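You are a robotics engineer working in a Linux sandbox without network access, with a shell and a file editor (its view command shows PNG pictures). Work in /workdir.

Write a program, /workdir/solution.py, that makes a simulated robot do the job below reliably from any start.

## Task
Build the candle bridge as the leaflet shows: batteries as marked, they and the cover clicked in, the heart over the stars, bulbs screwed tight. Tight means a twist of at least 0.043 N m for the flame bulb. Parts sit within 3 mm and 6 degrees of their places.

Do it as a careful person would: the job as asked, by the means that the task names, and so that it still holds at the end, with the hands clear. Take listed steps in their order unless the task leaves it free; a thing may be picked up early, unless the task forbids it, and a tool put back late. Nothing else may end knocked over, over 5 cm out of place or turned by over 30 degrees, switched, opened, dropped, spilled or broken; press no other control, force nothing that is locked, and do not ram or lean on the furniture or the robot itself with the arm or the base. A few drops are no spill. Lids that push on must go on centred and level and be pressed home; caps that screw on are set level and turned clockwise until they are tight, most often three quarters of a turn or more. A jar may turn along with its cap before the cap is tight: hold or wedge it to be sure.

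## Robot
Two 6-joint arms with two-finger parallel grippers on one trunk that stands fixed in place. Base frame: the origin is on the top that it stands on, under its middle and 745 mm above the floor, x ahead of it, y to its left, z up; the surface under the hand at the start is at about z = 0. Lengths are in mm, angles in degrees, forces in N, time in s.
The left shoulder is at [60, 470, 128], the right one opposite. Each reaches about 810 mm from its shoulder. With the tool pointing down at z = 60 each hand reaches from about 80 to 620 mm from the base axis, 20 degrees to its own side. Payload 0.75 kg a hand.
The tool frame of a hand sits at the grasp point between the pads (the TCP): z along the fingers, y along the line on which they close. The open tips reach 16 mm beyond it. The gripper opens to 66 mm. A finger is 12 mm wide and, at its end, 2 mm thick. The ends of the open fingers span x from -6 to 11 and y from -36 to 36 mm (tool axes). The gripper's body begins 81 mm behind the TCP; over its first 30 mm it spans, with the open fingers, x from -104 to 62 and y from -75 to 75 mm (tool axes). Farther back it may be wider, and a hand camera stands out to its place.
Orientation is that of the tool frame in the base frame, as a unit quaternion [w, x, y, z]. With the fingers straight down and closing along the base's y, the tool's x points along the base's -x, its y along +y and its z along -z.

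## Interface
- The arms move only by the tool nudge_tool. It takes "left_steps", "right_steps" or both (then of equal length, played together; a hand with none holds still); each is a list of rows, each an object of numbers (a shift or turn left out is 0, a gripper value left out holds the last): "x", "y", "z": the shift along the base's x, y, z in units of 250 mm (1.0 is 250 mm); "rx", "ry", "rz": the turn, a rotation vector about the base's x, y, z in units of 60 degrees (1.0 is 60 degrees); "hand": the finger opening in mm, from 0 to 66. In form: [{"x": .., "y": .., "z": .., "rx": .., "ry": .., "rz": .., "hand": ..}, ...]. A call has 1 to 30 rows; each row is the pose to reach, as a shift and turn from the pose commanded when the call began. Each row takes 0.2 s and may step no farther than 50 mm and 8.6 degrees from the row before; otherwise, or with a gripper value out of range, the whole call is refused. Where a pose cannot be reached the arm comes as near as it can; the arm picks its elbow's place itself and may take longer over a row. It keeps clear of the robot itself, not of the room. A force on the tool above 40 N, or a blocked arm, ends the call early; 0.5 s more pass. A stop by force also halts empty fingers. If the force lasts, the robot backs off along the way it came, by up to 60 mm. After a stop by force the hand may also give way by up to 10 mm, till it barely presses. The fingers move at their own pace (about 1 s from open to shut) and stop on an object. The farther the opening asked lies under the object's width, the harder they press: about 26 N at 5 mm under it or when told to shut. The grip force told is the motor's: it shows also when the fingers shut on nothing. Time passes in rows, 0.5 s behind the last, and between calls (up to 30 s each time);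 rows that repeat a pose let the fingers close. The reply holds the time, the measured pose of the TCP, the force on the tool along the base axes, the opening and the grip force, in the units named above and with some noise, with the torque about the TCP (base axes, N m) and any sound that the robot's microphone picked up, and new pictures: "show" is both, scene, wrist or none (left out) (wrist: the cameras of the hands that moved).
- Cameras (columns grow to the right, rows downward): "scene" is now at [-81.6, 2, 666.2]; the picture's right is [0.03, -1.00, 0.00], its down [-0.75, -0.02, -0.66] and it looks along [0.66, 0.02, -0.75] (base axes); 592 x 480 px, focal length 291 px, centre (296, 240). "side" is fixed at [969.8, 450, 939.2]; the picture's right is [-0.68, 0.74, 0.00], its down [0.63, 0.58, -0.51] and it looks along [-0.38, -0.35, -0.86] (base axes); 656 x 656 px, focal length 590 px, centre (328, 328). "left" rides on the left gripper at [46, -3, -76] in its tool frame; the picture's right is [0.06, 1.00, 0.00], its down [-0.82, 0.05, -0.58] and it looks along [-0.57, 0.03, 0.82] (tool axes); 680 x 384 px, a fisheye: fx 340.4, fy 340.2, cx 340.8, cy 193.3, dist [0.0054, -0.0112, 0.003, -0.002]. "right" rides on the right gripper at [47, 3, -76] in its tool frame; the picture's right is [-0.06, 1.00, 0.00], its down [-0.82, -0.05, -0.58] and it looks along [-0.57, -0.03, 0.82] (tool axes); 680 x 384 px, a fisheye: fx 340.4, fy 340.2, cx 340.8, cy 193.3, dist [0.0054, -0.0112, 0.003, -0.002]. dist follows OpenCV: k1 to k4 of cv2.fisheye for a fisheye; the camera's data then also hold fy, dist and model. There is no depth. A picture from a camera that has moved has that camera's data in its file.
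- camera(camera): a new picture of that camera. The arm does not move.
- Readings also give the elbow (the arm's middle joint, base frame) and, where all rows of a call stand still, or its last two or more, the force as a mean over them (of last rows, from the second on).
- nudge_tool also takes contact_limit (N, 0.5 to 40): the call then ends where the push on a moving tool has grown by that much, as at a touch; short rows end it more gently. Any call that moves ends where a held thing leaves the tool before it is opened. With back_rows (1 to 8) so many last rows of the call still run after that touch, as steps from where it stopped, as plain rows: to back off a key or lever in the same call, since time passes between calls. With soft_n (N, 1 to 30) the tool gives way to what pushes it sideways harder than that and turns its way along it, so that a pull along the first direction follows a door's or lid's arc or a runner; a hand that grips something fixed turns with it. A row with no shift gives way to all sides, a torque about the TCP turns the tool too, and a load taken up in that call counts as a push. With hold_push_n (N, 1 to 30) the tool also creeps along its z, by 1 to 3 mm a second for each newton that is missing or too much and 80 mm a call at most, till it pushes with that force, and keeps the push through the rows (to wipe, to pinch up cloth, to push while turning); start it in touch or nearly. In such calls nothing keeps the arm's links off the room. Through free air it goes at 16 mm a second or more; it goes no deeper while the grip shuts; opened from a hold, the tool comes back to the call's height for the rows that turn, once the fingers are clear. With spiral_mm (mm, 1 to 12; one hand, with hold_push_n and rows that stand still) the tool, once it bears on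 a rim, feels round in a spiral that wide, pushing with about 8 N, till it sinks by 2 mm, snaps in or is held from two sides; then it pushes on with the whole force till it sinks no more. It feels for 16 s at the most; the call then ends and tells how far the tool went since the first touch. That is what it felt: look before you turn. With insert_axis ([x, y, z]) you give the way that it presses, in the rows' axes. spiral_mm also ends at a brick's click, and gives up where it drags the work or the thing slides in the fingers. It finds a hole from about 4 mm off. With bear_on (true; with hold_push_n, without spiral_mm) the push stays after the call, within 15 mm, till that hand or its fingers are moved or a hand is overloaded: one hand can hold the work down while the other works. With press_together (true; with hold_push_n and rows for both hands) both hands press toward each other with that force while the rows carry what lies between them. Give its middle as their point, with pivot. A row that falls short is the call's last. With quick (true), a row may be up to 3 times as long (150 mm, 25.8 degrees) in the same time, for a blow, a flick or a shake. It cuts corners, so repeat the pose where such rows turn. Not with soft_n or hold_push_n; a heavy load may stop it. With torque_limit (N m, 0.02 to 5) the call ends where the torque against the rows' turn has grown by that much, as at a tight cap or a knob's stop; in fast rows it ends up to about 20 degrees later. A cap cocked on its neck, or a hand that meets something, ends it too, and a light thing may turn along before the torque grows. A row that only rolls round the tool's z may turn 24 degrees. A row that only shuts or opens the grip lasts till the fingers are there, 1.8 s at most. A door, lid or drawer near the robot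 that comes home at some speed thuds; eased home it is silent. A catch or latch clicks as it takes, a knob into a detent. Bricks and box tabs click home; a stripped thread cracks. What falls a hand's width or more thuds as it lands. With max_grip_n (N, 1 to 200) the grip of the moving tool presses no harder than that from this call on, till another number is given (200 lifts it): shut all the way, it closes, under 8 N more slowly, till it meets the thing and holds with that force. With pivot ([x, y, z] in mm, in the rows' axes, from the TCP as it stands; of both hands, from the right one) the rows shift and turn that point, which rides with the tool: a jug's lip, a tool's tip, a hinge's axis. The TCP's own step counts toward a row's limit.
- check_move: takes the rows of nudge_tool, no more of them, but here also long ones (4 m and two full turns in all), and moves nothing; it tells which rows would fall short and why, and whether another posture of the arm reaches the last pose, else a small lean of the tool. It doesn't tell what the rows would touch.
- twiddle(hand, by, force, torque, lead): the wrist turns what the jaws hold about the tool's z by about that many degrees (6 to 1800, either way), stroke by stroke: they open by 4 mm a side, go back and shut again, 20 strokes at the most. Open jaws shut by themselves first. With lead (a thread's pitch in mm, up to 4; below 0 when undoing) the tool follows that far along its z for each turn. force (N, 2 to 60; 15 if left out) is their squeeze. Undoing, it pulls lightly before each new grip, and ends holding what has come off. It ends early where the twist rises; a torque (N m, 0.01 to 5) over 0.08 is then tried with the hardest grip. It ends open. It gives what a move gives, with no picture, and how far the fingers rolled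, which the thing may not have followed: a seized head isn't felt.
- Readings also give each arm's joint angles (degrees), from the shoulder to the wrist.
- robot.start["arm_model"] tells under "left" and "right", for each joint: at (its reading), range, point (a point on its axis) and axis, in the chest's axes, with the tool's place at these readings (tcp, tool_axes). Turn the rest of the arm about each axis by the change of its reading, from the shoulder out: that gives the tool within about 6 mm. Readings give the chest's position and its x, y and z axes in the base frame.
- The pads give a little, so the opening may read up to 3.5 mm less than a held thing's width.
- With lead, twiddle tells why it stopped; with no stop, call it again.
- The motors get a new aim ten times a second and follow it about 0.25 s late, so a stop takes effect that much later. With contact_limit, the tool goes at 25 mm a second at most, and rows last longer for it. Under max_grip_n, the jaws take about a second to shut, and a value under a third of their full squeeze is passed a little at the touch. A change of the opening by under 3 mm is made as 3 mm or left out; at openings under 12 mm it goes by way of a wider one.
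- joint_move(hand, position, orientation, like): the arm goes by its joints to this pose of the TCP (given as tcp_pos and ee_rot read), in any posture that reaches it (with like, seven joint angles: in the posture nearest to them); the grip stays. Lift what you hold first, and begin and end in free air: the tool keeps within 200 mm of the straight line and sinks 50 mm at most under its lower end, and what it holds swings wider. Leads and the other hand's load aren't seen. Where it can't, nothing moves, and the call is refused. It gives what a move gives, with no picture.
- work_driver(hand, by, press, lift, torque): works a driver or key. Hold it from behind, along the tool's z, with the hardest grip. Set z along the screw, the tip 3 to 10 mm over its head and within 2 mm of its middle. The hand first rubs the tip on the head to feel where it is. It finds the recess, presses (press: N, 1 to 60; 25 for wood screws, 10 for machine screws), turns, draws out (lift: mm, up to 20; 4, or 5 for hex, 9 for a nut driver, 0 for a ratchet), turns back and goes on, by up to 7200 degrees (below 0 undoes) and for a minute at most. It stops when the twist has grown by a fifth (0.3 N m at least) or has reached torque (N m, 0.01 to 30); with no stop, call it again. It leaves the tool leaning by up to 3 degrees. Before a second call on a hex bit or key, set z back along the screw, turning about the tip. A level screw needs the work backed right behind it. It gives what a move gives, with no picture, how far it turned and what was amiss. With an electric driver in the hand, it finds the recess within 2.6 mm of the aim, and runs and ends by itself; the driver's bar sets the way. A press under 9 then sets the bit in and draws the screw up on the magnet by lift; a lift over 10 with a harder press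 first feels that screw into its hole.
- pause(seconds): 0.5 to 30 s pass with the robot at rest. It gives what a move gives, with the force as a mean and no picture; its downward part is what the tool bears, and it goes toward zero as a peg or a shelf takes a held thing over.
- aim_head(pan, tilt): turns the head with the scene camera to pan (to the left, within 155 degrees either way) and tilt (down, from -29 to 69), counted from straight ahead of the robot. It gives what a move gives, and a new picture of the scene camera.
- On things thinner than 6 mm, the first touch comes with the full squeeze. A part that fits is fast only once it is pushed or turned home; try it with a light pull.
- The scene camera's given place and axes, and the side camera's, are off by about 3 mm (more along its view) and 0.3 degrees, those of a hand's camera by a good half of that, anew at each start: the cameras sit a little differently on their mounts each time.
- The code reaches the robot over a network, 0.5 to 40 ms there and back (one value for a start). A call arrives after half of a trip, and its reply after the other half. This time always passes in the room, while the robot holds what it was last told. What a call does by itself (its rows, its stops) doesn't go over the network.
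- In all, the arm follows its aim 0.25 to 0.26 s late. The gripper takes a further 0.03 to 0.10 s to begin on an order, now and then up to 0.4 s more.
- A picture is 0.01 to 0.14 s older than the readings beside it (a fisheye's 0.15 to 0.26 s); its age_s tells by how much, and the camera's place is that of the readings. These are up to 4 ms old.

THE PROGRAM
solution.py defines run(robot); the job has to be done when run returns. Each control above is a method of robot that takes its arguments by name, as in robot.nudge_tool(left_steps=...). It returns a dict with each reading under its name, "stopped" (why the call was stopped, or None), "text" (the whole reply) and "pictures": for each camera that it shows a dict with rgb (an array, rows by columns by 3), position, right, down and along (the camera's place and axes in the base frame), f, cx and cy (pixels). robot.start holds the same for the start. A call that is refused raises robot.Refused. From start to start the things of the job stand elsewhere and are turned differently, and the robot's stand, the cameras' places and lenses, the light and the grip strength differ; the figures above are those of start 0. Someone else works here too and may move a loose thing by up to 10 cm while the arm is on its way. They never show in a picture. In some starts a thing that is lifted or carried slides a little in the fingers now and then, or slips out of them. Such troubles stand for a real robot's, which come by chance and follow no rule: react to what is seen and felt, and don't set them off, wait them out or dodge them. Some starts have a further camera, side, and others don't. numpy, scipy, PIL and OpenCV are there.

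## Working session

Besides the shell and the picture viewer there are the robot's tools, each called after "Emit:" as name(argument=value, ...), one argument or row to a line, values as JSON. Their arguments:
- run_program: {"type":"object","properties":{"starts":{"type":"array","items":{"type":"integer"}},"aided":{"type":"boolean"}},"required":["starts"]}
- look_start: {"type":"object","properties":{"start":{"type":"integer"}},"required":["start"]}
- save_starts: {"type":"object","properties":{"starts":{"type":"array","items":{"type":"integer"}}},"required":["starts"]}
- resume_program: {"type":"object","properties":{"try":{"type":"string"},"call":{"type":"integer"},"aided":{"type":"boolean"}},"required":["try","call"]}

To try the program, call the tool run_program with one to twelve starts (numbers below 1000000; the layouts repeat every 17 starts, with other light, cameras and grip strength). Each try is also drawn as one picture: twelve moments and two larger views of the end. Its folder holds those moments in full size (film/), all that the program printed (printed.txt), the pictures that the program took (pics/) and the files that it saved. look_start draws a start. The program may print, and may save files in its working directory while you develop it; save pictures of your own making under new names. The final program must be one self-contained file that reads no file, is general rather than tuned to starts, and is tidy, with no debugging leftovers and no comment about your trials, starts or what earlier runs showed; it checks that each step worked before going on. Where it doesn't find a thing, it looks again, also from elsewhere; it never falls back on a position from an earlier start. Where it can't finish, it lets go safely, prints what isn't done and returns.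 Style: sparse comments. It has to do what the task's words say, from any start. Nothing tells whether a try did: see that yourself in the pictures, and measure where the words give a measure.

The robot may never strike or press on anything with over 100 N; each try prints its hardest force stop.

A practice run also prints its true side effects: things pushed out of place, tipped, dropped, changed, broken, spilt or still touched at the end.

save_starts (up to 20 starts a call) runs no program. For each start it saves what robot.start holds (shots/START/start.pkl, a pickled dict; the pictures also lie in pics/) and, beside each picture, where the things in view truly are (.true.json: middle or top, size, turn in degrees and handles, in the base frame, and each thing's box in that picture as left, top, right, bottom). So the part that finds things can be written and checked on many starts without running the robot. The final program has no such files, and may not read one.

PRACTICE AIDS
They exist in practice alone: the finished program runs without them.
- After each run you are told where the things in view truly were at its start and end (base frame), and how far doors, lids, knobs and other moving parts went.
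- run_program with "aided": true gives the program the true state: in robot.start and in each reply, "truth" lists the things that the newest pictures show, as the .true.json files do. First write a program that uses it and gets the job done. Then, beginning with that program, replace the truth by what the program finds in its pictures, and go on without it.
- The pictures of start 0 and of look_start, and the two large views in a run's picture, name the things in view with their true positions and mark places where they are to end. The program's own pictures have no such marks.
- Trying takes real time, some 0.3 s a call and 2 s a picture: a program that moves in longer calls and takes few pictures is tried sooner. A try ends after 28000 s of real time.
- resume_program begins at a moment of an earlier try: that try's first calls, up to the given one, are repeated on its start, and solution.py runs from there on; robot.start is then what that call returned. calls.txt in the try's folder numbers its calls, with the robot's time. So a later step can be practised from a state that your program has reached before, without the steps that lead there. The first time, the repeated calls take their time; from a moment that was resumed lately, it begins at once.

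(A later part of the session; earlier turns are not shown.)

Emit:
run_program(
  starts=[75,76,77,78,79,80,81,82,83,84,85,86],
)

```text
start 75: the program ran to its end; ended at 1722 s after 842 calls; force stops 0; side effects: bridge cell1 on the floor; picture: runs/039_start75/film.png
truly, at the start (base frame, mm): candle plinth middle [501.0, 65.0, 21.0], turned 90.0 degrees; stepped arch middle [470.0, -340.0, 101.0], turned -180.0 degrees; drip ring middle [602.0, 318.0, 10.0], turned 92.0 degrees; candle sleeve middle [599.0, 393.0, 37.0], turned 92.0 degrees; drip ring middle [538.0, 316.0, 10.0], turned 92.0 degrees; candle sleeve middle [535.0, 391.0, 37.0], turned 92.0 degrees; drip ring middle [474.0, 314.0, 10.0], turned 92.0 degrees; candle sleeve middle [471.0, 389.0, 37.0], turned 92.0 degrees; drip ring middle [410.0, 311.0, 10.0], turned 92.0 degrees; candle sleeve middle [407.0, 386.0, 37.0], turned 92.0 degrees; drip ring middle [346.0, 309.0, 10.0], turned 92.0 degrees; candle sleeve middle [343.0, 384.0, 37.0], turned 92.0 degrees; blue battery middle [586.0, -180.0, 17.0], turned 90.0 degrees; blue battery middle [516.0, -180.0, 17.0], turned 90.0 degrees; blue battery middle [446.0, -180.0, 17.0], turned 90.0 degrees; battery cover middle [470.0, -263.0, 15.0], turned -180.0 degrees
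truly, at the end (base frame, mm): candle plinth middle [318.0, 51.0, 21.0], turned 88.0 degrees; stepped arch middle [318.0, 52.0, 121.0], turned 88.0 degrees; drip ring middle [319.0, 52.0, 153.0], turned 13.0 degrees; candle sleeve middle [319.0, 52.0, 183.0], turned 3.0 degrees; drip ring middle [317.0, -8.0, 118.0], turned 13.0 degrees; candle sleeve middle [317.0, -8.0, 148.0], turned 24.0 degrees; drip ring middle [320.0, 112.0, 118.0], turned 22.0 degrees; candle sleeve middle [320.0, 112.0, 148.0], turned 22.0 degrees; drip ring middle [315.0, -68.0, 83.0], turned -2.0 degrees; candle sleeve middle [315.0, -68.0, 113.0], turned 21.0 degrees; drip ring middle [322.0, 172.0, 83.0], turned 12.0 degrees; candle sleeve middle [322.0, 172.0, 113.0], turned 20.0 degrees; blue battery middle [608.0, -4.0, -732.0], turned 75.0 degrees; blue battery middle [318.0, 51.0, 21.0], turned 89.0 degrees; blue battery middle [316.0, -10.0, 21.0], turned 88.0 degrees; battery cover middle [471.0, -263.0, 15.0], turned 180.0 degrees
1 ok; ['battery 3(2, 0.8) LOST']

start 76: the program ran to its end; ended at 620 s after 312 calls; force stops 0; side effects: none; picture: runs/039_start76/film.png
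truly, at the start (base frame, mm): candle plinth middle [436.0, 68.0, 21.0], turned 85.0 degrees; stepped arch middle [480.0, -335.0, 101.0], turned 178.0 degrees; drip ring middle [602.0, 313.0, 10.0], turned 87.0 degrees; candle sleeve middle [605.0, 387.0, 37.0], turned 87.0 degrees; drip ring middle [538.0, 315.0, 10.0], turned 87.0 degrees; candle sleeve middle [541.0, 390.0, 37.0], turned 87.0 degrees; drip ring middle [474.0, 318.0, 10.0], turned 87.0 degrees; candle sleeve middle [477.0, 393.0, 37.0], turned 87.0 degrees; drip ring middle [410.0, 321.0, 10.0], turned 87.0 degrees; candle sleeve middle [413.0, 396.0, 37.0], turned 87.0 degrees; drip ring middle [346.0, 324.0, 10.0], turned 87.0 degrees; candle sleeve middle [349.0, 399.0, 37.0], turned 87.0 degrees; blue battery middle [601.0, -178.0, 17.0], turned 88.0 degrees; blue battery middle [531.0, -176.0, 17.0], turned 88.0 degrees; blue battery middle [461.0, -174.0, 17.0], turned 88.0 degrees; battery cover middle [482.0, -258.0, 15.0], turned 178.0 degrees
truly, at the end (base frame, mm): candle plinth middle [302.0, 64.0, 21.0], turned 90.0 degrees; stepped arch middle [482.0, -334.0, 101.0], turned 178.0 degrees; drip ring middle [602.0, 313.0, 10.0], turned 87.0 degrees; candle sleeve middle [605.0, 387.0, 37.0], turned 87.0 degrees; drip ring middle [538.0, 315.0, 10.0], turned 87.0 degrees; candle sleeve middle [541.0, 390.0, 37.0], turned 87.0 degrees; drip ring middle [474.0, 318.0, 10.0], turned 87.0 degrees; candle sleeve middle [477.0, 393.0, 37.0], turned 87.0 degrees; drip ring middle [410.0, 321.0, 10.0], turned 87.0 degrees; candle sleeve middle [413.0, 396.0, 37.0], turned 87.0 degrees; drip ring middle [346.0, 324.0, 10.0], turned 87.0 degrees; candle sleeve middle [349.0, 399.0,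 37.0], turned 87.0 degrees; blue battery middle [302.0, 125.0, 22.0], turned 90.0 degrees; blue battery middle [301.0, 64.0, 21.0], turned 90.0 degrees; blue battery middle [301.0, 3.0, 21.0], turned 90.0 degrees; battery cover middle [302.0, 64.0, 48.0], turned -90.0 degrees
4 ok; []

start 77: the program ran to its end; ended at 643 s after 329 calls; force stops 0; side effects: none; picture: runs/039_start77/film.png
truly, at the start (base frame, mm): candle plinth middle [502.0, 78.0, 21.0], turned 85.0 degrees; stepped arch middle [464.0, -334.0, 101.0], turned 178.0 degrees; drip ring middle [602.0, 336.0, 10.0], turned 92.0 degrees; candle sleeve middle [599.0, 411.0, 37.0], turned 92.0 degrees; drip ring middle [538.0, 333.0, 10.0], turned 92.0 degrees; candle sleeve middle [535.0, 408.0, 37.0], turned 92.0 degrees; drip ring middle [474.0, 331.0, 10.0], turned 92.0 degrees; candle sleeve middle [471.0, 406.0, 37.0], turned 92.0 degrees; drip ring middle [410.0, 328.0, 10.0], turned 92.0 degrees; candle sleeve middle [407.0, 403.0, 37.0], turned 92.0 degrees; drip ring middle [346.0, 326.0, 10.0], turned 92.0 degrees; candle sleeve middle [343.0, 401.0, 37.0], turned 92.0 degrees; blue battery middle [586.0, -179.0, 17.0], turned 88.0 degrees; blue battery middle [516.0, -176.0, 17.0], turned 88.0 degrees; blue battery middle [446.0, -173.0, 17.0], turned 88.0 degrees; battery cover middle [467.0, -257.0, 15.0], turned 178.0 degrees
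truly, at the end (base frame, mm): candle plinth middle [292.0, 76.0, 21.0], turned 92.0 degrees; stepped arch middle [463.0, -334.0, 101.0], turned 178.0 degrees; drip ring middle [602.0, 336.0, 10.0], turned 92.0 degrees; candle sleeve middle [599.0, 411.0, 37.0], turned 92.0 degrees; drip ring middle [538.0, 333.0, 10.0], turned 92.0 degrees; candle sleeve middle [535.0, 408.0, 37.0], turned 92.0 degrees; drip ring middle [474.0, 331.0, 10.0], turned 92.0 degrees; candle sleeve middle [471.0, 406.0, 37.0], turned 92.0 degrees; drip ring middle [410.0, 328.0, 10.0], turned 92.0 degrees; candle sleeve middle [407.0, 403.0, 37.0], turned 92.0 degrees; drip ring middle [346.0, 326.0, 10.0], turned 92.0 degrees; candle sleeve middle [343.0, 401.0, 37.0], turned 92.0 degrees; blue battery middle [290.0, 137.0, 21.0], turned 92.0 degrees; blue battery middle [292.0, 76.0, 21.0], turned 92.0 degrees; blue battery middle [294.0, 15.0, 21.0], turned 92.0 degrees; battery cover middle [292.0, 76.0, 48.0], turned 92.0 degrees
4 ok; []

start 78: the program ran to its end; ended at 2020 s after 936 calls; force stops 0; side effects: none; picture: runs/039_start78/film.png
truly, at the start (base frame, mm): candle plinth middle [423.0, 65.0, 21.0], turned 83.0 degrees; stepped arch middle [474.0, -346.0, 101.0], turned -178.0 degrees; drip ring middle [614.0, 331.0, 10.0], turned 94.0 degrees; candle sleeve middle [609.0, 406.0, 37.0], turned 94.0 degrees; drip ring middle [551.0, 326.0, 10.0], turned 94.0 degrees; candle sleeve middle [545.0, 401.0, 37.0], turned 94.0 degrees; drip ring middle [487.0, 321.0, 10.0], turned 94.0 degrees; candle sleeve middle [481.0, 396.0, 37.0], turned 94.0 degrees; drip ring middle [423.0, 317.0, 10.0], turned 94.0 degrees; candle sleeve middle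 [417.0, 391.0, 37.0], turned 94.0 degrees; drip ring middle [359.0, 312.0, 10.0], turned 94.0 degrees; candle sleeve middle [354.0, 387.0, 37.0], turned 94.0 degrees; blue battery middle [585.0, -182.0, 17.0], turned 92.0 degrees; blue battery middle [515.0, -184.0, 17.0], turned 92.0 degrees; blue battery middle [445.0, -187.0, 17.0], turned 92.0 degrees; battery cover middle [471.0, -269.0, 15.0], turned -178.0 degrees
truly, at the end (base frame, mm): candle plinth middle [310.0, 46.0, 21.0], turned 88.0 degrees; stepped arch middle [310.0, 46.0, 121.0], turned 88.0 degrees; drip ring middle [310.0, 46.0, 153.0], turned 11.0 degrees; candle sleeve middle [310.0, 46.0, 183.0], turned 30.0 degrees; drip ring middle [308.0, -13.0, 118.0], turned 1.0 degrees; candle sleeve middle [308.0, -13.0, 148.0], turned 10.0 degrees; drip ring middle [312.0, 107.0, 118.0], turned 20.0 degrees; candle sleeve middle [312.0, 107.0, 148.0], turned 19.0 degrees; drip ring middle [306.0, -73.0, 83.0], turned 12.0 degrees; candle sleeve middle [306.0, -73.0, 113.0], turned 16.0 degrees; drip ring middle [314.0, 166.0, 83.0], turned 20.0 degrees; candle sleeve middle [313.0, 167.0, 113.0], turned 18.0 degrees; blue battery middle [317.0, 112.0, 33.0], turned -179.0 degrees; blue battery middle [310.0, 46.0, 21.0], turned 89.0 degrees; blue battery middle [308.0, -15.0, 21.0], turned 89.0 degrees; battery cover middle [472.0, -269.0, 15.0], turned -178.0 degrees
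2 ok; ['battery 3(2, 0.8) LOST']

start 79: the program ran to its end; ended at 641 s after 332 calls; force stops 0; side effects: none; picture: runs/039_start79/film.png
truly, at the start (base frame, mm): candle plinth middle [516.0, 80.0, 21.0], turned 92.0 degrees; stepped arch middle [470.0, -340.0, 101.0], turned -180.0 degrees; drip ring middle [606.0, 336.0, 10.0], turned 92.0 degrees; candle sleeve middle [604.0, 411.0, 37.0], turned 92.0 degrees; drip ring middle [542.0, 334.0, 10.0], turned 92.0 degrees; candle sleeve middle [540.0, 409.0, 37.0], turned 92.0 degrees; drip ring middle [478.0, 332.0, 10.0], turned 92.0 degrees; candle sleeve middle [476.0, 407.0, 37.0], turned 92.0 degrees; drip ring middle [414.0, 330.0, 10.0], turned 92.0 degrees; candle sleeve middle [412.0, 405.0, 37.0], turned 92.0 degrees; drip ring middle [350.0, 328.0, 10.0], turned 92.0 degrees; candle sleeve middle [348.0, 403.0, 37.0], turned 92.0 degrees; blue battery middle [586.0, -180.0, 17.0], turned 90.0 degrees; blue battery middle [516.0, -180.0, 17.0], turned 90.0 degrees; blue battery middle [446.0, -180.0, 17.0], turned 90.0 degrees; battery cover middle [470.0, -263.0, 15.0], turned -180.0 degrees
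truly, at the end (base frame, mm): candle plinth middle [313.0, 60.0, 21.0], turned 92.0 degrees; stepped arch middle [470.0, -340.0, 101.0], turned 180.0 degrees; drip ring middle [606.0, 336.0, 10.0], turned 92.0 degrees; candle sleeve middle [604.0, 411.0, 37.0], turned 92.0 degrees; drip ring middle [542.0, 334.0, 10.0], turned 92.0 degrees; candle sleeve middle [540.0, 409.0, 37.0], turned 92.0 degrees; drip ring middle [478.0, 332.0, 10.0], turned 92.0 degrees; candle sleeve middle [476.0, 407.0, 37.0], turned 92.0 degrees; drip ring middle [414.0, 330.0, 10.0], turned 92.0 degrees; candle sleeve middle [412.0, 405.0, 37.0], turned 92.0 degrees; drip ring middle [350.0, 328.0, 10.0], turned 92.0 degrees; candle sleeve middle [348.0, 403.0, 37.0], turned 92.0 degrees; blue battery middle [311.0, 121.0, 21.0], turned 93.0 degrees; blue battery middle [313.0, 60.0, 22.0], turned 91.0 degrees; blue battery middle [315.0, -1.0, 21.0], turned 92.0 degrees; battery cover middle [313.0, 60.0, 48.0], turned 92.0 degrees
3 ok; []

start 80: the program ran to its end; ended at 2310 s after 1086 calls; force stops 1, the hardest at 40 N; side effects: none; picture: runs/039_start80/film.png
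truly, at the start (base frame, mm): candle plinth middle [462.0, 80.0, 21.0], turned 83.0 degrees; stepped arch middle [488.0, -335.0, 101.0], turned 178.0 degrees; drip ring middle [596.0, 325.0, 10.0], turned 89.0 degrees; candle sleeve middle [598.0, 400.0, 37.0], turned 89.0 degrees; drip ring middle [532.0, 326.0, 10.0], turned 89.0 degrees; candle sleeve middle [534.0, 401.0, 37.0], turned 89.0 degrees; drip ring middle [468.0, 327.0, 10.0], turned 89.0 degrees; candle sleeve middle [470.0, 402.0, 37.0], turned 89.0 degrees; drip ring middle [404.0, 329.0, 10.0], turned 89.0 degrees; candle sleeve middle [406.0, 404.0, 37.0], turned 89.0 degrees; drip ring middle [340.0, 330.0, 10.0], turned 89.0 degrees; candle sleeve middle [342.0, 405.0, 37.0], turned 89.0 degrees; blue battery middle [609.0, -179.0, 17.0], turned 88.0 degrees; blue battery middle [539.0, -177.0, 17.0], turned 88.0 degrees; blue battery middle [469.0, -175.0, 17.0], turned 88.0 degrees; battery cover middle [490.0, -259.0, 15.0], turned 178.0 degrees
truly, at the end (base frame, mm): candle plinth middle [327.0, 55.0, 21.0], turned 92.0 degrees; stepped arch middle [326.0, 55.0, 121.0], turned 92.0 degrees; drip ring middle [326.0, 56.0, 153.0], turned 21.0 degrees; candle sleeve middle [326.0, 56.0, 183.0], turned 21.0 degrees; drip ring middle [328.0, -4.0, 118.0], turned 21.0 degrees; candle sleeve middle [328.0, -5.0, 148.0], turned 23.0 degrees; drip ring middle [324.0, 116.0, 118.0], turned 66.0 degrees; candle sleeve middle [323.0, 116.0, 148.0], turned 22.0 degrees; drip ring middle [331.0, -65.0, 83.0], turned -52.0 degrees; candle sleeve middle [331.0, -64.0, 113.0], turned 12.0 degrees; drip ring middle [321.0, 176.0, 83.0], turned 21.0 degrees; candle sleeve middle [321.0, 176.0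, 113.0], turned 22.0 degrees; blue battery middle [324.0, 116.0, 21.0], turned 92.0 degrees; blue battery middle [343.0, 29.0, 39.0], turned 92.0 degrees; blue battery middle [329.0, -6.0, 21.0], turned 93.0 degrees; battery cover middle [490.0, -258.0, 15.0], turned 178.0 degrees
2 ok; ['battery 2(2, 0.8) LOST']

start 81: the program ran to its end; ended at 829 s after 415 calls; force stops 0; side effects: none; picture: runs/039_start81/film.png
truly, at the start (base frame, mm): candle plinth middle [470.0, 70.0, 21.0], turned 90.0 degrees; stepped arch middle [493.0, -326.0, 101.0], turned -180.0 degrees; drip ring middle [614.0, 314.0, 10.0], turned 91.0 degrees; candle sleeve middle [612.0, 389.0, 37.0], turned 91.0 degrees; drip ring middle [550.0, 313.0, 10.0], turned 91.0 degrees; candle sleeve middle [548.0, 388.0, 37.0], turned 91.0 degrees; drip ring middle [486.0, 311.0, 10.0], turned 91.0 degrees; candle sleeve middle [484.0, 386.0, 37.0], turned 91.0 degrees; drip ring middle [422.0, 309.0, 10.0], turned 91.0 degrees; candle sleeve middle [420.0, 384.0, 37.0], turned 91.0 degrees; drip ring middle [358.0, 308.0, 10.0], turned 91.0 degrees; candle sleeve middle [356.0, 383.0, 37.0], turned 91.0 degrees; blue battery middle [608.0, -165.0, 17.0], turned 90.0 degrees; blue battery middle [538.0, -166.0, 17.0], turned 90.0 degrees; blue battery middle [468.0, -166.0, 17.0], turned 90.0 degrees; battery cover middle [492.0, -249.0, 15.0], turned -180.0 degrees
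truly, at the end (base frame, mm): candle plinth middle [305.0, 53.0, 21.0], turned 91.0 degrees; stepped arch middle [493.0, -326.0, 101.0], turned -179.0 degrees; drip ring middle [614.0, 314.0, 10.0], turned 91.0 degrees; candle sleeve middle [612.0, 389.0, 37.0], turned 91.0 degrees; drip ring middle [550.0, 313.0, 10.0], turned 91.0 degrees; candle sleeve middle [548.0, 388.0, 37.0], turned 91.0 degrees; drip ring middle [486.0, 311.0, 10.0], turned 91.0 degrees; candle sleeve middle [484.0, 386.0, 37.0], turned 91.0 degrees; drip ring middle [422.0, 309.0, 10.0], turned 91.0 degrees; candle sleeve middle [420.0, 384.0, 37.0], turned 91.0 degrees; drip ring middle [358.0, 308.0, 10.0], turned 91.0 degrees; candle sleeve middle [356.0, 383.0, 37.0], turned 91.0 degrees; blue battery middle [304.0, 114.0, 21.0], turned 90.0 degrees; blue battery middle [305.0, 53.0, 21.0], turned 91.0 degrees; blue battery middle [306.0, -8.0, 21.0], turned 91.0 degrees; battery cover middle [305.0, 53.0, 48.0], turned 91.0 degrees
4 ok; []

start 82: the program ran to its end; ended at 822 s after 380 calls; force stops 1, the hardest at 56 N; side effects: none; picture: runs/039_start82/film.png
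truly, at the start (base frame, mm): candle plinth middle [436.0, 61.0, 21.0], turned 106.0 degrees; stepped arch middle [482.0, -353.0, 101.0], turned 177.0 degrees; drip ring middle [593.0, 313.0, 10.0], turned 88.0 degrees; candle sleeve middle [595.0, 388.0, 37.0], turned 88.0 degrees; drip ring middle [529.0, 316.0, 10.0], turned 88.0 degrees; candle sleeve middle [531.0, 391.0, 37.0], turned 88.0 degrees; drip ring middle [465.0, 318.0, 10.0], turned 88.0 degrees; candle sleeve middle [467.0, 393.0, 37.0], turned 88.0 degrees; drip ring middle [401.0, 320.0, 10.0], turned 88.0 degrees; candle sleeve middle [403.0, 395.0, 37.0], turned 88.0 degrees; drip ring middle [337.0, 322.0, 10.0], turned 88.0 degrees; candle sleeve middle [339.0, 397.0, 37.0], turned 88.0 degrees; blue battery middle [607.0, -200.0, 17.0], turned 87.0 degrees; blue battery middle [537.0, -196.0, 17.0], turned 87.0 degrees; blue battery middle [468.0, -192.0, 17.0], turned 87.0 degrees; battery cover middle [487.0, -276.0, 15.0], turned 177.0 degrees
truly, at the end (base frame, mm): candle plinth middle [332.0, 52.0, 21.0], turned 89.0 degrees; stepped arch middle [445.0, -315.0, 96.0], turned 171.0 degrees; drip ring middle [593.0, 313.0, 10.0], turned 88.0 degrees; candle sleeve middle [595.0, 388.0, 37.0], turned 88.0 degrees; drip ring middle [529.0, 316.0, 10.0], turned 88.0 degrees; candle sleeve middle [531.0, 391.0, 37.0], turned 88.0 degrees; drip ring middle [465.0, 318.0, 10.0], turned 88.0 degrees; candle sleeve middle [467.0, 393.0, 37.0], turned 88.0 degrees; drip ring middle [401.0, 320.0, 10.0], turned 88.0 degrees; candle sleeve middle [403.0, 395.0, 37.0], turned 88.0 degrees; drip ring middle [337.0, 322.0, 10.0], turned 88.0 degrees; candle sleeve middle [339.0, 397.0,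 37.0], turned 88.0 degrees; blue battery middle [333.0, 113.0, 21.0], turned 89.0 degrees; blue battery middle [332.0, 52.0, 21.0], turned 89.0 degrees; blue battery middle [331.0, -9.0, 21.0], turned 88.0 degrees; battery cover middle [452.0, -276.0, 15.0], turned 170.0 degrees
2 ok; ['cover(3, 0.3) LOST']

start 83: the program ran to its end; ended at 1773 s after 880 calls; force stops 0; side effects: bridge cell1 on the floor; picture: runs/039_start83/film.png
truly, at the start (base frame, mm): candle plinth middle [484.0, 75.0, 21.0], turned 85.0 degrees; stepped arch middle [475.0, -346.0, 101.0], turned 180.0 degrees; drip ring middle [598.0, 320.0, 10.0], turned 90.0 degrees; candle sleeve middle [598.0, 395.0, 37.0], turned 90.0 degrees; drip ring middle [534.0, 320.0, 10.0], turned 90.0 degrees; candle sleeve middle [534.0, 395.0, 37.0], turned 90.0 degrees; drip ring middle [470.0, 320.0, 10.0], turned 90.0 degrees; candle sleeve middle [470.0, 395.0, 37.0], turned 90.0 degrees; drip ring middle [406.0, 320.0, 10.0], turned 90.0 degrees; candle sleeve middle [406.0, 395.0, 37.0], turned 90.0 degrees; drip ring middle [342.0, 320.0, 10.0], turned 90.0 degrees; candle sleeve middle [342.0, 395.0, 37.0], turned 90.0 degrees; blue battery middle [592.0, -187.0, 17.0], turned 90.0 degrees; blue battery middle [522.0, -186.0, 17.0], turned 90.0 degrees; blue battery middle [452.0, -186.0, 17.0], turned 90.0 degrees; battery cover middle [475.0, -269.0, 15.0], turned 180.0 degrees
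truly, at the end (base frame, mm): candle plinth middle [325.0, 69.0, 21.0], turned 90.0 degrees; stepped arch middle [325.0, 70.0, 121.0], turned 90.0 degrees; drip ring middle [324.0, 70.0, 153.0], turned 24.0 degrees; candle sleeve middle [325.0, 70.0, 183.0], turned 27.0 degrees; drip ring middle [325.0, 10.0, 118.0], turned 11.0 degrees; candle sleeve middle [325.0, 10.0, 148.0], turned 22.0 degrees; drip ring middle [325.0, 130.0, 118.0], turned 21.0 degrees; candle sleeve middle [325.0, 130.0, 148.0], turned 25.0 degrees; drip ring middle [324.0, -50.0, 83.0], turned 15.0 degrees; candle sleeve middle [325.0, -51.0, 113.0], turned 24.0 degrees; drip ring middle [325.0, 190.0, 83.0], turned 22.0 degrees; candle sleeve middle [325.0, 190.0, 113.0], turned 23.0 degrees; blue battery middle [887.0, 167.0, -732.0], turned 47.0 degrees; blue battery middle [325.0, 69.0, 21.0], turned 89.0 degrees; blue battery middle [325.0, 8.0, 21.0], turned 90.0 degrees; battery cover middle [476.0, -269.0, 15.0], turned 180.0 degrees
1 ok; ['battery 3(2, 0.8) LOST']

start 84: the program ran to its end; ended at 908 s after 438 calls; force stops 0; side effects: none; picture: runs/039_start84/film.png
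truly, at the start (base frame, mm): candle plinth middle [445.0, 60.0, 21.0], turned 103.0 degrees; stepped arch middle [473.0, -342.0, 101.0], turned -179.0 degrees; drip ring middle [596.0, 313.0, 10.0], turned 91.0 degrees; candle sleeve middle [595.0, 388.0, 37.0], turned 91.0 degrees; drip ring middle [532.0, 312.0, 10.0], turned 91.0 degrees; candle sleeve middle [531.0, 387.0, 37.0], turned 91.0 degrees; drip ring middle [468.0, 312.0, 10.0], turned 91.0 degrees; candle sleeve middle [467.0, 387.0, 37.0], turned 91.0 degrees; drip ring middle [404.0, 311.0, 10.0], turned 91.0 degrees; candle sleeve middle [403.0, 386.0, 37.0], turned 91.0 degrees; drip ring middle [340.0, 310.0, 10.0], turned 91.0 degrees; candle sleeve middle [339.0, 385.0, 37.0], turned 91.0 degrees; blue battery middle [587.0, -181.0, 17.0], turned 91.0 degrees; blue battery middle [517.0, -182.0, 17.0], turned 91.0 degrees; blue battery middle [447.0, -183.0, 17.0], turned 91.0 degrees; battery cover middle [472.0, -265.0, 15.0], turned -179.0 degrees
truly, at the end (base frame, mm): candle plinth middle [310.0, 49.0, 21.0], turned 92.0 degrees; stepped arch middle [473.0, -342.0, 101.0], turned -179.0 degrees; drip ring middle [596.0, 313.0, 10.0], turned 91.0 degrees; candle sleeve middle [595.0, 388.0, 37.0], turned 91.0 degrees; drip ring middle [532.0, 312.0, 10.0], turned 91.0 degrees; candle sleeve middle [531.0, 387.0, 37.0], turned 91.0 degrees; drip ring middle [468.0, 312.0, 10.0], turned 91.0 degrees; candle sleeve middle [467.0, 387.0, 37.0], turned 91.0 degrees; drip ring middle [404.0, 311.0, 10.0], turned 91.0 degrees; candle sleeve middle [403.0, 386.0, 37.0], turned 91.0 degrees; drip ring middle [340.0, 310.0, 10.0], turned 91.0 degrees; candle sleeve middle [339.0, 385.0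, 37.0], turned 91.0 degrees; blue battery middle [308.0, 110.0, 21.0], turned 92.0 degrees; blue battery middle [310.0, 49.0, 21.0], turned 92.0 degrees; blue battery middle [311.0, -12.0, 21.0], turned 92.0 degrees; battery cover middle [310.0, 49.0, 48.0], turned -89.0 degrees
4 ok; []

start 85: the program ran to its end; ended at 687 s after 365 calls; force stops 0; side effects: none; picture: runs/039_start85/film.png
truly, at the start (base frame, mm): candle plinth middle [472.0, 70.0, 21.0], turned 94.0 degrees; stepped arch middle [475.0, -346.0, 101.0], turned -179.0 degrees; drip ring middle [590.0, 308.0, 10.0], turned 90.0 degrees; candle sleeve middle [590.0, 383.0, 37.0], turned 90.0 degrees; drip ring middle [526.0, 308.0, 10.0], turned 90.0 degrees; candle sleeve middle [526.0, 383.0, 37.0], turned 90.0 degrees; drip ring middle [462.0, 309.0, 10.0], turned 90.0 degrees; candle sleeve middle [462.0, 384.0, 37.0], turned 90.0 degrees; drip ring middle [398.0, 309.0, 10.0], turned 90.0 degrees; candle sleeve middle [398.0, 384.0, 37.0], turned 90.0 degrees; drip ring middle [334.0, 309.0, 10.0], turned 90.0 degrees; candle sleeve middle [334.0, 384.0, 37.0], turned 90.0 degrees; blue battery middle [589.0, -185.0, 17.0], turned 91.0 degrees; blue battery middle [519.0, -185.0, 17.0], turned 91.0 degrees; blue battery middle [449.0, -186.0, 17.0], turned 91.0 degrees; battery cover middle [474.0, -269.0, 15.0], turned -179.0 degrees
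truly, at the end (base frame, mm): candle plinth middle [323.0, 49.0, 21.0], turned 86.0 degrees; stepped arch middle [475.0, -346.0, 101.0], turned -179.0 degrees; drip ring middle [590.0, 308.0, 10.0], turned 90.0 degrees; candle sleeve middle [590.0, 383.0, 37.0], turned 90.0 degrees; drip ring middle [526.0, 308.0, 10.0], turned 90.0 degrees; candle sleeve middle [526.0, 383.0, 37.0], turned 90.0 degrees; drip ring middle [462.0, 309.0, 10.0], turned 90.0 degrees; candle sleeve middle [462.0, 384.0, 37.0], turned 90.0 degrees; drip ring middle [398.0, 309.0, 10.0], turned 90.0 degrees; candle sleeve middle [398.0, 384.0, 37.0], turned 90.0 degrees; drip ring middle [334.0, 309.0, 10.0], turned 90.0 degrees; candle sleeve middle [334.0, 384.0, 37.0], turned 90.0 degrees; blue battery middle [328.0, 110.0, 21.0], turned 86.0 degrees; blue battery middle [323.0, 49.0, 21.0], turned 86.0 degrees; blue battery middle [318.0, -12.0, 21.0], turned 85.0 degrees; battery cover middle [323.0, 49.0, 48.0], turned 85.0 degrees
3 ok; []

start 86: the program ran to its end; ended at 1541 s after 586 calls; force stops 0; side effects: none; picture: runs/039_start86/film.png
truly, at the start (base frame, mm): candle plinth middle [429.0, 76.0, 21.0], turned 103.0 degrees; stepped arch middle [487.0, -345.0, 101.0], turned -178.0 degrees; drip ring middle [598.0, 320.0, 10.0], turned 90.0 degrees; candle sleeve middle [598.0, 395.0, 37.0], turned 90.0 degrees; drip ring middle [534.0, 320.0, 10.0], turned 90.0 degrees; candle sleeve middle [534.0, 395.0, 37.0], turned 90.0 degrees; drip ring middle [470.0, 320.0, 10.0], turned 90.0 degrees; candle sleeve middle [470.0, 395.0, 37.0], turned 90.0 degrees; drip ring middle [406.0, 320.0, 10.0], turned 90.0 degrees; candle sleeve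 middle [406.0, 395.0, 37.0], turned 90.0 degrees; drip ring middle [342.0, 320.0, 10.0], turned 90.0 degrees; candle sleeve middle [342.0, 395.0, 37.0], turned 90.0 degrees; blue battery middle [597.0, -180.0, 17.0], turned 92.0 degrees; blue battery middle [527.0, -183.0, 17.0], turned 92.0 degrees; blue battery middle [457.0, -186.0, 17.0], turned 92.0 degrees; battery cover middle [484.0, -268.0, 15.0], turned -178.0 degrees
truly, at the end (base frame, mm): candle plinth middle [324.0, 61.0, 21.0], turned 91.0 degrees; stepped arch middle [488.0, -344.0, 101.0], turned -178.0 degrees; drip ring middle [598.0, 320.0, 10.0], turned 90.0 degrees; candle sleeve middle [598.0, 395.0, 37.0], turned 90.0 degrees; drip ring middle [534.0, 320.0, 10.0], turned 90.0 degrees; candle sleeve middle [534.0, 395.0, 37.0], turned 90.0 degrees; drip ring middle [470.0, 320.0, 10.0], turned 90.0 degrees; candle sleeve middle [470.0, 395.0, 37.0], turned 90.0 degrees; drip ring middle [406.0, 320.0, 10.0], turned 90.0 degrees; candle sleeve middle [406.0, 395.0, 37.0], turned 90.0 degrees; drip ring middle [342.0, 320.0, 10.0], turned 90.0 degrees; candle sleeve middle [342.0, 395.0, 37.0], turned 90.0 degrees; blue battery middle [324.0, 122.0, 22.0], turned 90.0 degrees; blue battery middle [324.0, 61.0, 21.0], turned 91.0 degrees; blue battery middle [325.0, 0.0, 21.0], turned 91.0 degrees; battery cover middle [324.0, 61.0, 48.0], turned 91.0 degrees
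4 ok; []
```

```bash
cd /workdir; for s in 82 78 80 86; do echo "=== $s"; grep -E "TROUBLE|DEVDROP|FOUND|GAVE|STOPPED|RESULT|STEP|choose relay" runs/039_start$s/notes.txt | sed -n '/STEP battery 1/,/STEP heart/p' | cut -c1-150 | awk '{k=$0; sub(/^[0-9]+ /,"",k); if (k==p) n++; else {if (n>0) print "   (x" n+1 ")"; n=0; print}; p=k}' | head -60; done
```

```text
=== 82
STEP battery 1
53 DEVDROP battery 1 (2, 0.8) [332.7 -11.3  80. ]
54 TROUBLE dropping<follow<travel<fit_cell the thing slipped out
62 FOUND battery [334.8   0.2  39.5] x [0.1 0.1 1. ] z [-0.  -1.   0.1]
64 TROUBLE choose<posture<take_cell<fit_cell the right arm finds no posture for it
64 choose relay<take_cell {'spin': 0, 'tilt': -36, 'lean': -10, 'shift': 12}
68 TROUBLE need<grasp<relay<take_cell the battery is not where it was
72 TROUBLE choose<posture<take_cell<fit_cell the right arm finds no posture for it
72 choose relay<take_cell {'spin': 0, 'tilt': -24, 'lean': -20, 'shift': 12}
72 TROUBLE choose<relay<take_cell<fit_cell the right arm finds no posture for it
72 choose relay<take_cell {'spin': 0, 'tilt': -48, 'lean': 20, 'shift': 12}
72 TROUBLE choose<relay<take_cell<fit_cell the left arm finds no posture for it
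72 choose relay<take_cell {'spin': 0, 'tilt': -24, 'lean': -20, 'shift': 0}
72 TROUBLE choose<relay<take_cell<fit_cell the right arm finds no posture for it
72 choose relay<take_cell {'spin': 0, 'tilt': -48, 'lean': 20, 'shift': 12}
72 TROUBLE choose<relay<take_cell<fit_cell the left arm finds no posture for it
72 TROUBLE relay<take_cell<fit_cell<drops the battery lies where no hand gets at it
76 FOUND plinth [330.4  55.7   0. ] x [0. 1. 0.] z [0. 0. 1.]
78 TROUBLE choose<posture<take_cell<fit_cell the right arm finds no posture for it
78 choose relay<take_cell {'spin': 0, 'tilt': -36, 'lean': 0, 'shift': 12}
107 TROUBLE take_cell<fit_cell<drops<<module> the battery lies the other way round
STEP battery 2
147 STOPPED stopped in row 6 (right hand): the held thing left the tool; the commanded pose is now the measured one [-11.5, -6.4, -2.8]
148 TROUBLE send<dropping<follow<glide the battery slipped out
156 FOUND battery [ 534.5 -192.6   18.7] x [ 0.1  1.  -0. ] z [0. 0. 1.]
STEP battery 3
200 DEVDROP battery 3 (2, 0.55) [408.   55.3  73.8]
201 TROUBLE dropping<follow<travel<fit_cell the thing slipped out
211 FOUND battery [442.4   6.4  12.4] x [0.1 1.  0. ] z [-0. -0.  1.]
STEP cover
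249 TROUBLE need<grasp<take_cover<fit_cover the cover is not where it was
   (x2)
259 TROUBLE choose<take_cover<fit_cover<drops the right arm finds no posture for it
259 choose relay<take_cover {'spin': 180, 'tilt': 24, 'lean': 20, 'shift': 0}
276 STOPPED stopped in row 22 (right hand): the force on the tool passed its limit at 56 N (the readings are from after the stop); the commanded pose 
277 TROUBLE travel<overlook<recognise<search the right arm was stopped on its way
350 TROUBLE search<searching<locate<relay the cover is nowhere to be seen
354 FOUND plinth [331.   55.9   0. ] x [0. 1. 0.] z [0. 0. 1.]
356 TROUBLE searching<locate<take_cover<fit_cover (no second search)
   (x3)
GAVE UP cover
RESULT ['battery 1(2, 0.8) ok', 'battery 3(2, 0.55) ok', 'cover(3, 0.3) LOST']
=== 78
STEP battery 1
50 DEVDROP battery 1 (2, 0.3) [ 400.  -107.2   83.6]
51 TROUBLE dropping<follow<travel<fit_cell the thing slipped out
59 FOUND battery [ 484.1 -166.    16.3] x [-0.  1.  0.] z [ 0. -0.  1.]
61 TROUBLE choose<posture<take_cell<fit_cell the right arm finds no posture for it
61 TROUBLE choose<relay<take_cell<fit_cell the right arm finds no posture for it
61 choose relay<take_cell {'spin': 90, 'tilt': 0, 'lean': 0, 'shift': 0}
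STEP battery 2
128 DEVDROP battery 2 (2, 0.7) [313.6  44.4  80.6]
129 TROUBLE dropping<follow<travel<fit_cell the thing slipped out
137 FOUND battery [372.4  23.    7. ] x [-0.  1. -0.] z [-0.  0.  1.]
139 TROUBLE choose<posture<take_cell<fit_cell the right arm finds no posture for it
139 TROUBLE choose<relay<take_cell<fit_cell the right arm finds no posture for it
139 choose relay<take_cell {'spin': 90, 'tilt': 0, 'lean': 0, 'shift': 0}
STEP battery 3
216 DEVDROP battery 3 (2, 0.8) [308.2 102.2  76. ]
217 TROUBLE dropping<follow<travel<fit_cell the thing slipped out
241 FOUND battery [312.6 118.5  39.2] x [-0.  -0.1  1. ] z [-1.  -0.2 -0. ]
243 TROUBLE choose<posture<take_cell<fit_cell the right arm finds no posture for it
243 TROUBLE choose<relay<take_cell<fit_cell the right arm finds no posture for it
   (x2)
243 choose relay<take_cell {'spin': 180, 'tilt': 24, 'lean': 0, 'shift': 12}
333 TROUBLE search<searching<locate<relay the battery is nowhere to be seen
338 TROUBLE take_cell<fit_cell<drops<<module> the battery lies the other way round
342 FOUND plinth [312.8  51.8   0. ] x [0. 1. 0.] z [0. 0. 1.]
344 TROUBLE take_cell<fit_cell<drops<<module> the battery lies the other way round
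   (x3)
GAVE UP battery 3
STEP heart
=== 80
STEP battery 1
70 DEVDROP battery 1 (2, 0.8) [325.2   2.2  81.5]
71 TROUBLE dropping<follow<travel<fit_cell the thing slipped out
79 FOUND battery [330.2   7.6  33. ] x [-0.1 -0.3 -1. ] z [-0.2 -0.9  0.3]
81 TROUBLE take_cell<fit_cell<drops<<module> the battery lies the other way round
85 TROUBLE choose<posture<take_cell<fit_cell the right arm finds no posture for it
85 choose relay<take_cell {'spin': 0, 'tilt': -36, 'lean': 10, 'shift': 12}
121 FOUND plinth [329.9  60.2   0. ] x [-0.  1.  0.] z [0. 0. 1.]
124 TROUBLE take_cell<fit_cell<drops<<module> the battery lies the other way round
128 TROUBLE choose<posture<take_cell<fit_cell the right arm finds no posture for it
128 choose relay<take_cell {'spin': 0, 'tilt': 0, 'lean': 0, 'shift': 0}
STEP battery 2
199 DEVDROP battery 2 (2, 0.8) [329.6  56.5  80.4]
200 TROUBLE dropping<follow<travel<fit_cell the thing slipped out
210 FOUND battery [378.7  49.4   7.6] x [ 0. -1.  0.] z [-0.  0.  1.]
212 TROUBLE need<locate<take_cell<fit_cell the battery is not where it was
216 TROUBLE take_cell<fit_cell<drops<<module> the battery lies the other way round
220 FOUND plinth [329.9  60.6   0. ] x [-0.  1.  0.] z [0. 0. 1.]
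234 TROUBLE grasp<take_cell<fit_cell<drops missed the battery
347 TROUBLE search<searching<locate<take_cell the battery is nowhere to be seen
351 TROUBLE searching<locate<take_cell<fit_cell (no second search)
GAVE UP battery 2
STEP battery 3
374 DEVDROP battery 3 (2, 0.62) [377.5  80.1  78.4]
375 TROUBLE dropping<follow<travel<fit_cell the thing slipped out
385 FOUND battery [413.4  42.3   4. ] x [0.1 1.  0. ] z [-0. -0.  1.]
387 TROUBLE choose<posture<take_cell<fit_cell the right arm finds no posture for it
387 choose relay<take_cell {'spin': 180, 'tilt': -24, 'lean': 10, 'shift': 12}
472 STOPPED stopped in row 4 (right hand): the force on the tool passed its limit at 40 N (the readings are from after the stop); the commanded pose i
STEP heart
=== 86
STEP battery 1
49 DEVDROP battery 1 (2, 0.62) [339.3   1.8  79.9]
50 TROUBLE dropping<follow<travel<fit_cell the thing slipped out
78 FOUND battery [379.  -62.7  13.3] x [ 0.  1. -0.] z [0. 0. 1.]
80 TROUBLE choose<posture<take_cell<fit_cell the right arm finds no posture for it
80 TROUBLE choose<relay<take_cell<fit_cell the right arm finds no posture for it
80 choose relay<take_cell {'spin': -90, 'tilt': -12, 'lean': 0, 'shift': 0}
STEP battery 2
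151 DEVDROP battery 2 (2, 0.7) [328.2  66.   79.1]
152 TROUBLE dropping<follow<travel<fit_cell the thing slipped out
172 FOUND battery [374.   26.   12.7] x [-0.1  1.   0. ] z [ 0. -0.  1.]
174 TROUBLE choose<posture<take_cell<fit_cell the right arm finds no posture for it
174 TROUBLE choose<relay<take_cell<fit_cell the right arm finds no posture for it
   (x2)
174 TROUBLE choose<relay<take_cell<fit_cell the left arm finds no posture for it
174 choose relay<take_cell {'spin': -90, 'tilt': 0, 'lean': 0, 'shift': 0}
183 FOUND battery [392.    7.1 -12.6] x [ 0.   1.  -0.2] z [0.  0.2 1. ]
187 TROUBLE need<grasp<relay<take_cell the battery is not where it was
197 FOUND battery [373.7  25.3  13.5] x [-0.1  1.  -0. ] z [0. 0. 1.]
199 TROUBLE choose<posture<take_cell<fit_cell the right arm finds no posture for it
199 TROUBLE choose<relay<take_cell<fit_cell the right arm finds no posture for it
   (x2)
199 TROUBLE choose<relay<take_cell<fit_cell the left arm finds no posture for it
199 choose relay<take_cell {'spin': -90, 'tilt': -12, 'lean': 0, 'shift': 0}
299 TROUBLE search<searching<locate<relay the battery is nowhere to be seen
303 FOUND plinth [326.5  73.    0. ] x [-0.  1.  0.] z [0. 0. 1.]
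305 TROUBLE choose<posture<take_cell<fit_cell the right arm finds no posture for it
305 TROUBLE choose<relay<take_cell<fit_cell the right arm finds no posture for it
   (x2)
305 TROUBLE choose<relay<take_cell<fit_cell the left arm finds no posture for it
305 choose relay<take_cell {'spin': -90, 'tilt': -12, 'lean': 0, 'shift': 0}
339 TROUBLE choose<posture<take_cell<fit_cell the right arm finds no posture for it
339 choose relay<take_cell {'spin': 0, 'tilt': 0, 'lean': 10, 'shift': -12}
STEP battery 3
412 DEVDROP battery 3 (2, 0.7) [343.8 113.2  78. ]
413 TROUBLE dropping<follow<travel<fit_cell the thing slipped out
423 FOUND battery [392.9  71.5   9.3] x [0. 1. 0.] z [-0. -0.  1.]
427 TROUBLE choose<posture<take_cell<fit_cell the right arm finds no posture for it
427 TROUBLE choose<relay<take_cell<fit_cell the right arm finds no posture for it
   (x2)
427 TROUBLE choose<relay<take_cell<fit_cell the left arm finds no posture for it
427 choose relay<take_cell {'spin': -90, 'tilt': 0, 'lean': 0, 'shift': 0}
STEP cover
525 DEVDROP cover (3, 0.8) [324.3  64.4  91.4]
526 TROUBLE dropping<follow<travel<bring the thing slipped out
537 FOUND cover [334.8  54.3  45.6] x [-0.1  1.   0. ] z [ 0. -0.  1.]
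RESULT ['battery 1(2, 0.62) ok', 'battery 2(2, 0.7) ok', 'battery 3(2, 0.7) ok', 'cover(3, 0.8) ok']
```

```bash
cd /workdir && sed -n '/STEP cover/,$p' runs/039_start82/notes.txt | awk '$1<=282' | awk '!/recognise</ || !/fit/ || (split($5,a,"/") && a[1]/(a[2]+.1)>.5)' | cut -c1-220 | head -70; ls runs/039_start82/ | grep -v "^fit" | tr '\n' ' '; cat runs/039_start82/printed.txt | head
```

```text
243 choose overlook<locate [176.9  16.    0. ]
245 travel<overlook<locate miss [ 0.9 -1.2 -4.2] r [ 518.8 -275.4  104.6] F [6.8 2.7 3.4] tq -0.02 open 28.5   
246 fingers 66.0 r [ 518.3 -275.8  102.3] F [8.3 3.3 3.1] tq -0.04 open 65.7   
247    fit 199 fit<sight<locate 120/147 wk 0.61 moved [ 2.5  1.3 -0.  -0.  -0.  -1. ] cam [ 0.  -0.1  0.9  0.   0.2  0. ]
247 choose posture<take_cover {'spin': 0, 'tilt': 12}
247 choose take_cover<fit_cover -12
248 travel<grasp<take_cover miss [ 3.5  4.4 18.1] r [ 498.1 -258.5   77.2] F [14.1  8.2 13.1] tq 0.04 open 65.7   
249    fit 200 fit<sight<need 84/143 wk 0.08 moved [ 0.8 -4.3  0.  -0.  -0.  -0.7] cam [-0.2  0.9 -0.3  0.1  0.   0.1]
249 TROUBLE need<grasp<take_cover<fit_cover the cover is not where it was
251 choose overlook<locate [175.9  12.    0. ]
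252 travel<overlook<locate miss [ 0.9 -0.5 -0.8] r [ 515.4 -273.5  109.3] F [ 2.8  1.5 -5.8] tq 0.02 open 65.7   
253    fit 201 fit<sight<locate 132/161 wk 0.79 moved [-19.5  -3.8   0.    0.   -0.   -0.8] cam [ 0.8  0.1 -0.2  0.   0.2  0. ]
253 choose posture<take_cover {'spin': 0, 'tilt': 12}
253 choose take_cover<fit_cover -15
254 travel<grasp<take_cover miss [-0.7  0.7  0.6] r [ 474.6 -263.9   59.1] F [1.7 0.7 3.5] tq 0.02 open 65.7   
255    fit 202 fit<sight<need 17/142 wk 0.12 moved [ 1.1  0.7 -0.  -0.  -0.  -0.3] cam [-0.3 -0.1  0.1 -0.   0.   0.1]
255 TROUBLE need<grasp<take_cover<fit_cover the cover is not where it was
257 choose overlook<locate [175.1   0.   40. ]
258 travel<overlook<locate miss [-0.5 -0.8 -0.9] r [ 476.4 -276.4  150.5] F [13.2  6.8  1.4] tq 0.01 open 65.7   
259    fit 203 fit<sight<locate 141/165 wk 0.82 moved [-28.7 -21.7  -0.   -0.   -0.   -3. ] cam [ 1.2  0.8  0.9  0.1 -0.1  0.1]
259 choose posture<take_cover {'spin': 0, 'tilt': 12}
259 TROUBLE choose<take_cover<fit_cover<drops the right arm finds no posture for it
259 choose posture<take_cover {'spin': 0, 'tilt': 24}
259 choose relay<take_cover {'spin': 180, 'tilt': 24, 'lean': 20, 'shift': 0}
259 choose overlook<locate [24.6 24.  40. ]
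262 travel<overlook<locate miss [-1.  -2.7  1. ] r [ 381.8 -324.8  142.4] F [0.4 0.4 4.9] tq -0.01 open 65.7   
263    fit 204 fit<sight<locate 41/103 wk 0.39 moved [ 1.4  0.3  0.   0.  -0.   0.3] cam [-0.6 -0.2 -0.4 -0.   0.1 -0. ]
263 choose overlook<recognise [24.6  0.   0. ]
264 travel<overlook<recognise miss [-1.4  0.5  0.2] r [ 388.  -318.6  197.2] F [2.8 1.  3.5] tq -0.01 open 65.7   
265    fit 205 recognise<search<searching 97/165 wk 0.57 moved [ -2.8 -18.    2.   -0.3   3.3  -8.8]
265    fit 206 recognise<search<searching 82/161 wk 0.49 moved [ -3.1 -19.1   7.8  -0.8   5.8  -8.5]
265 choose overlook<recognise [49.3 36.   0. ]
266 travel<overlook<recognise miss [2.1 2.9 7.3] r [ 381.8 -348.3   97.3] F [ 0.2  1.1 12.4] tq -0.18 open 66.0   
267 choose overlook<recognise [20.9  0.   0. ]
268 travel<overlook<recognise miss [-0.2 -0.3  1.3] r [ 389.1 -344.6  198.3] F [0.7 0.3 4.4] tq 0.01 open 65.7   
269    fit 215 recognise<search<searching 73/108 wk 0.52 moved [17.8 -3.  -5.  10.2 12.2  4.5]
269    fit 217 recognise<search<searching 49/97 wk 0.31 moved [29.3 -9.3  6.9  6.1 -2.3  0.5]
269    fit 219 recognise<search<searching 60/112 wk 0.19 moved [-28.2 -13.5  -9.5   9.    7.9  -6.6]
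269 choose overlook<recognise [22.1 12.  40. ]
270 travel<overlook<recognise miss [-0.3 -0.2  1. ] r [ 422.7 -322.6  145.6] F [0.7 0.1 4.4] tq -0.00 open 65.7   
271    fit 225 recognise<search<searching 51/98 wk 0.30 moved [ 4.3 -1.2  1.3 -0.2  2.8 -7.7]
271 choose overlook<recognise [27.5 28.   0. ]
272 travel<overlook<recognise miss [-0.5 -0.   1.8] r [ 326.8 -330.7   98.7] F [ 0.5 -0.8  4.9] tq -0.06 open 65.7   
273    fit 231 recognise<search<searching 66/122 wk 0.33 moved [ 24.3 -14.8   9.1  -7.8  -0.   -9.4]
273 choose overlook<recognise [35.9  0.   0. ]
274 travel<overlook<recognise miss [-1.  -0.2  1.2] r [ 395.1 -226.9  198.2] F [0.8 0.2 4.3] tq -0.01 open 65.7   
275    fit 233 recognise<search<searching 103/111 wk 0.76 moved [-12.7   0.5  -6.8  -2.5   0.5   0.4]
275    fit 234 recognise<search<searching 106/112 wk 0.76 moved [-12.5   0.4  -7.5  -2.4   0.2   0.4]
275    fit 236 recognise<search<searching 64/127 wk 0.26 moved [ 3.1 -1.  -1.7  5.4 -0.7  0.1]
275    fit 237 recognise<search<searching 104/123 wk 0.75 moved [43.9 -6.8 -6.1 -2.3 -2.3  0.8]
275    fit 238 recognise<search<searching 106/123 wk 0.75 moved [44.  -6.9 -6.7 -2.2 -2.6  0.8]
275 choose overlook<recognise [19. 24. 40.]
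276 STOPPED stopped in row 22 (right hand): the force on the tool passed its limit at 56 N (the readings are from after the stop); the commanded pose is now the measured one [1.0, -0.2, -1.4]
277 travel<overlook<recognise miss [10.7  3.6 64.5] r [ 454.1 -334.4  200.7] F [4.6 1.7 1.1] tq -0.07 open 65.7  stopped in row 22 (right hand): the force on the tool passed its limit at 56 N (the readings are from after
277 TROUBLE travel<overlook<recognise<search the right arm was stopped on its way
277 choose overlook<recognise [31.1  0.   0. ]
278 travel<overlook<recognise miss [-0.9 -0.3  0.8] r [ 252.7 -353.3  193.8] F [1.3 0.2 4.1] tq 0.01 open 65.7   
279    fit 243 recognise<search<searching 82/112 wk 0.62 moved [ 12.2 -10.9   0.2  12.9  22.3  -0.2]
279    fit 244 recognise<search<searching 99/129 wk 0.73 moved [ 17.9 -15.8   8.4  10.6  14.9  -2.9]
279    fit 245 recognise<search<searching 88/136 wk 0.63 moved [-18.6 -28.7   0.4  -0.2  -2.3 -20.6]
279 choose overlook<recognise [29.4 20.   0. ]
280 travel<overlook<recognise miss [ 0.1 -0.8  2.2] r [ 316.  -326.6  104.2] F [-0.3  0.9  4.8] tq 0.09 open 65.7   
281 choose overlook<recognise [15.6  0.   0. ]
282 travel<overlook<recognise miss [ 0.1 -1.3 -2.1] r [ 527.9 -340.9  194.9] F [18.3  5.3  4.3] tq -0.03 open 65.7   
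battery_1.ckpt battery_2.ckpt battery_3.ckpt calls.txt cover.ckpt film film.png log.pkl making_room.ckpt markings.ckpt notes.txt pics plinth.ckpt printed.txt solution.py survey.ckpt 2 ok; ['cover(3, 0.3) LOST']
```

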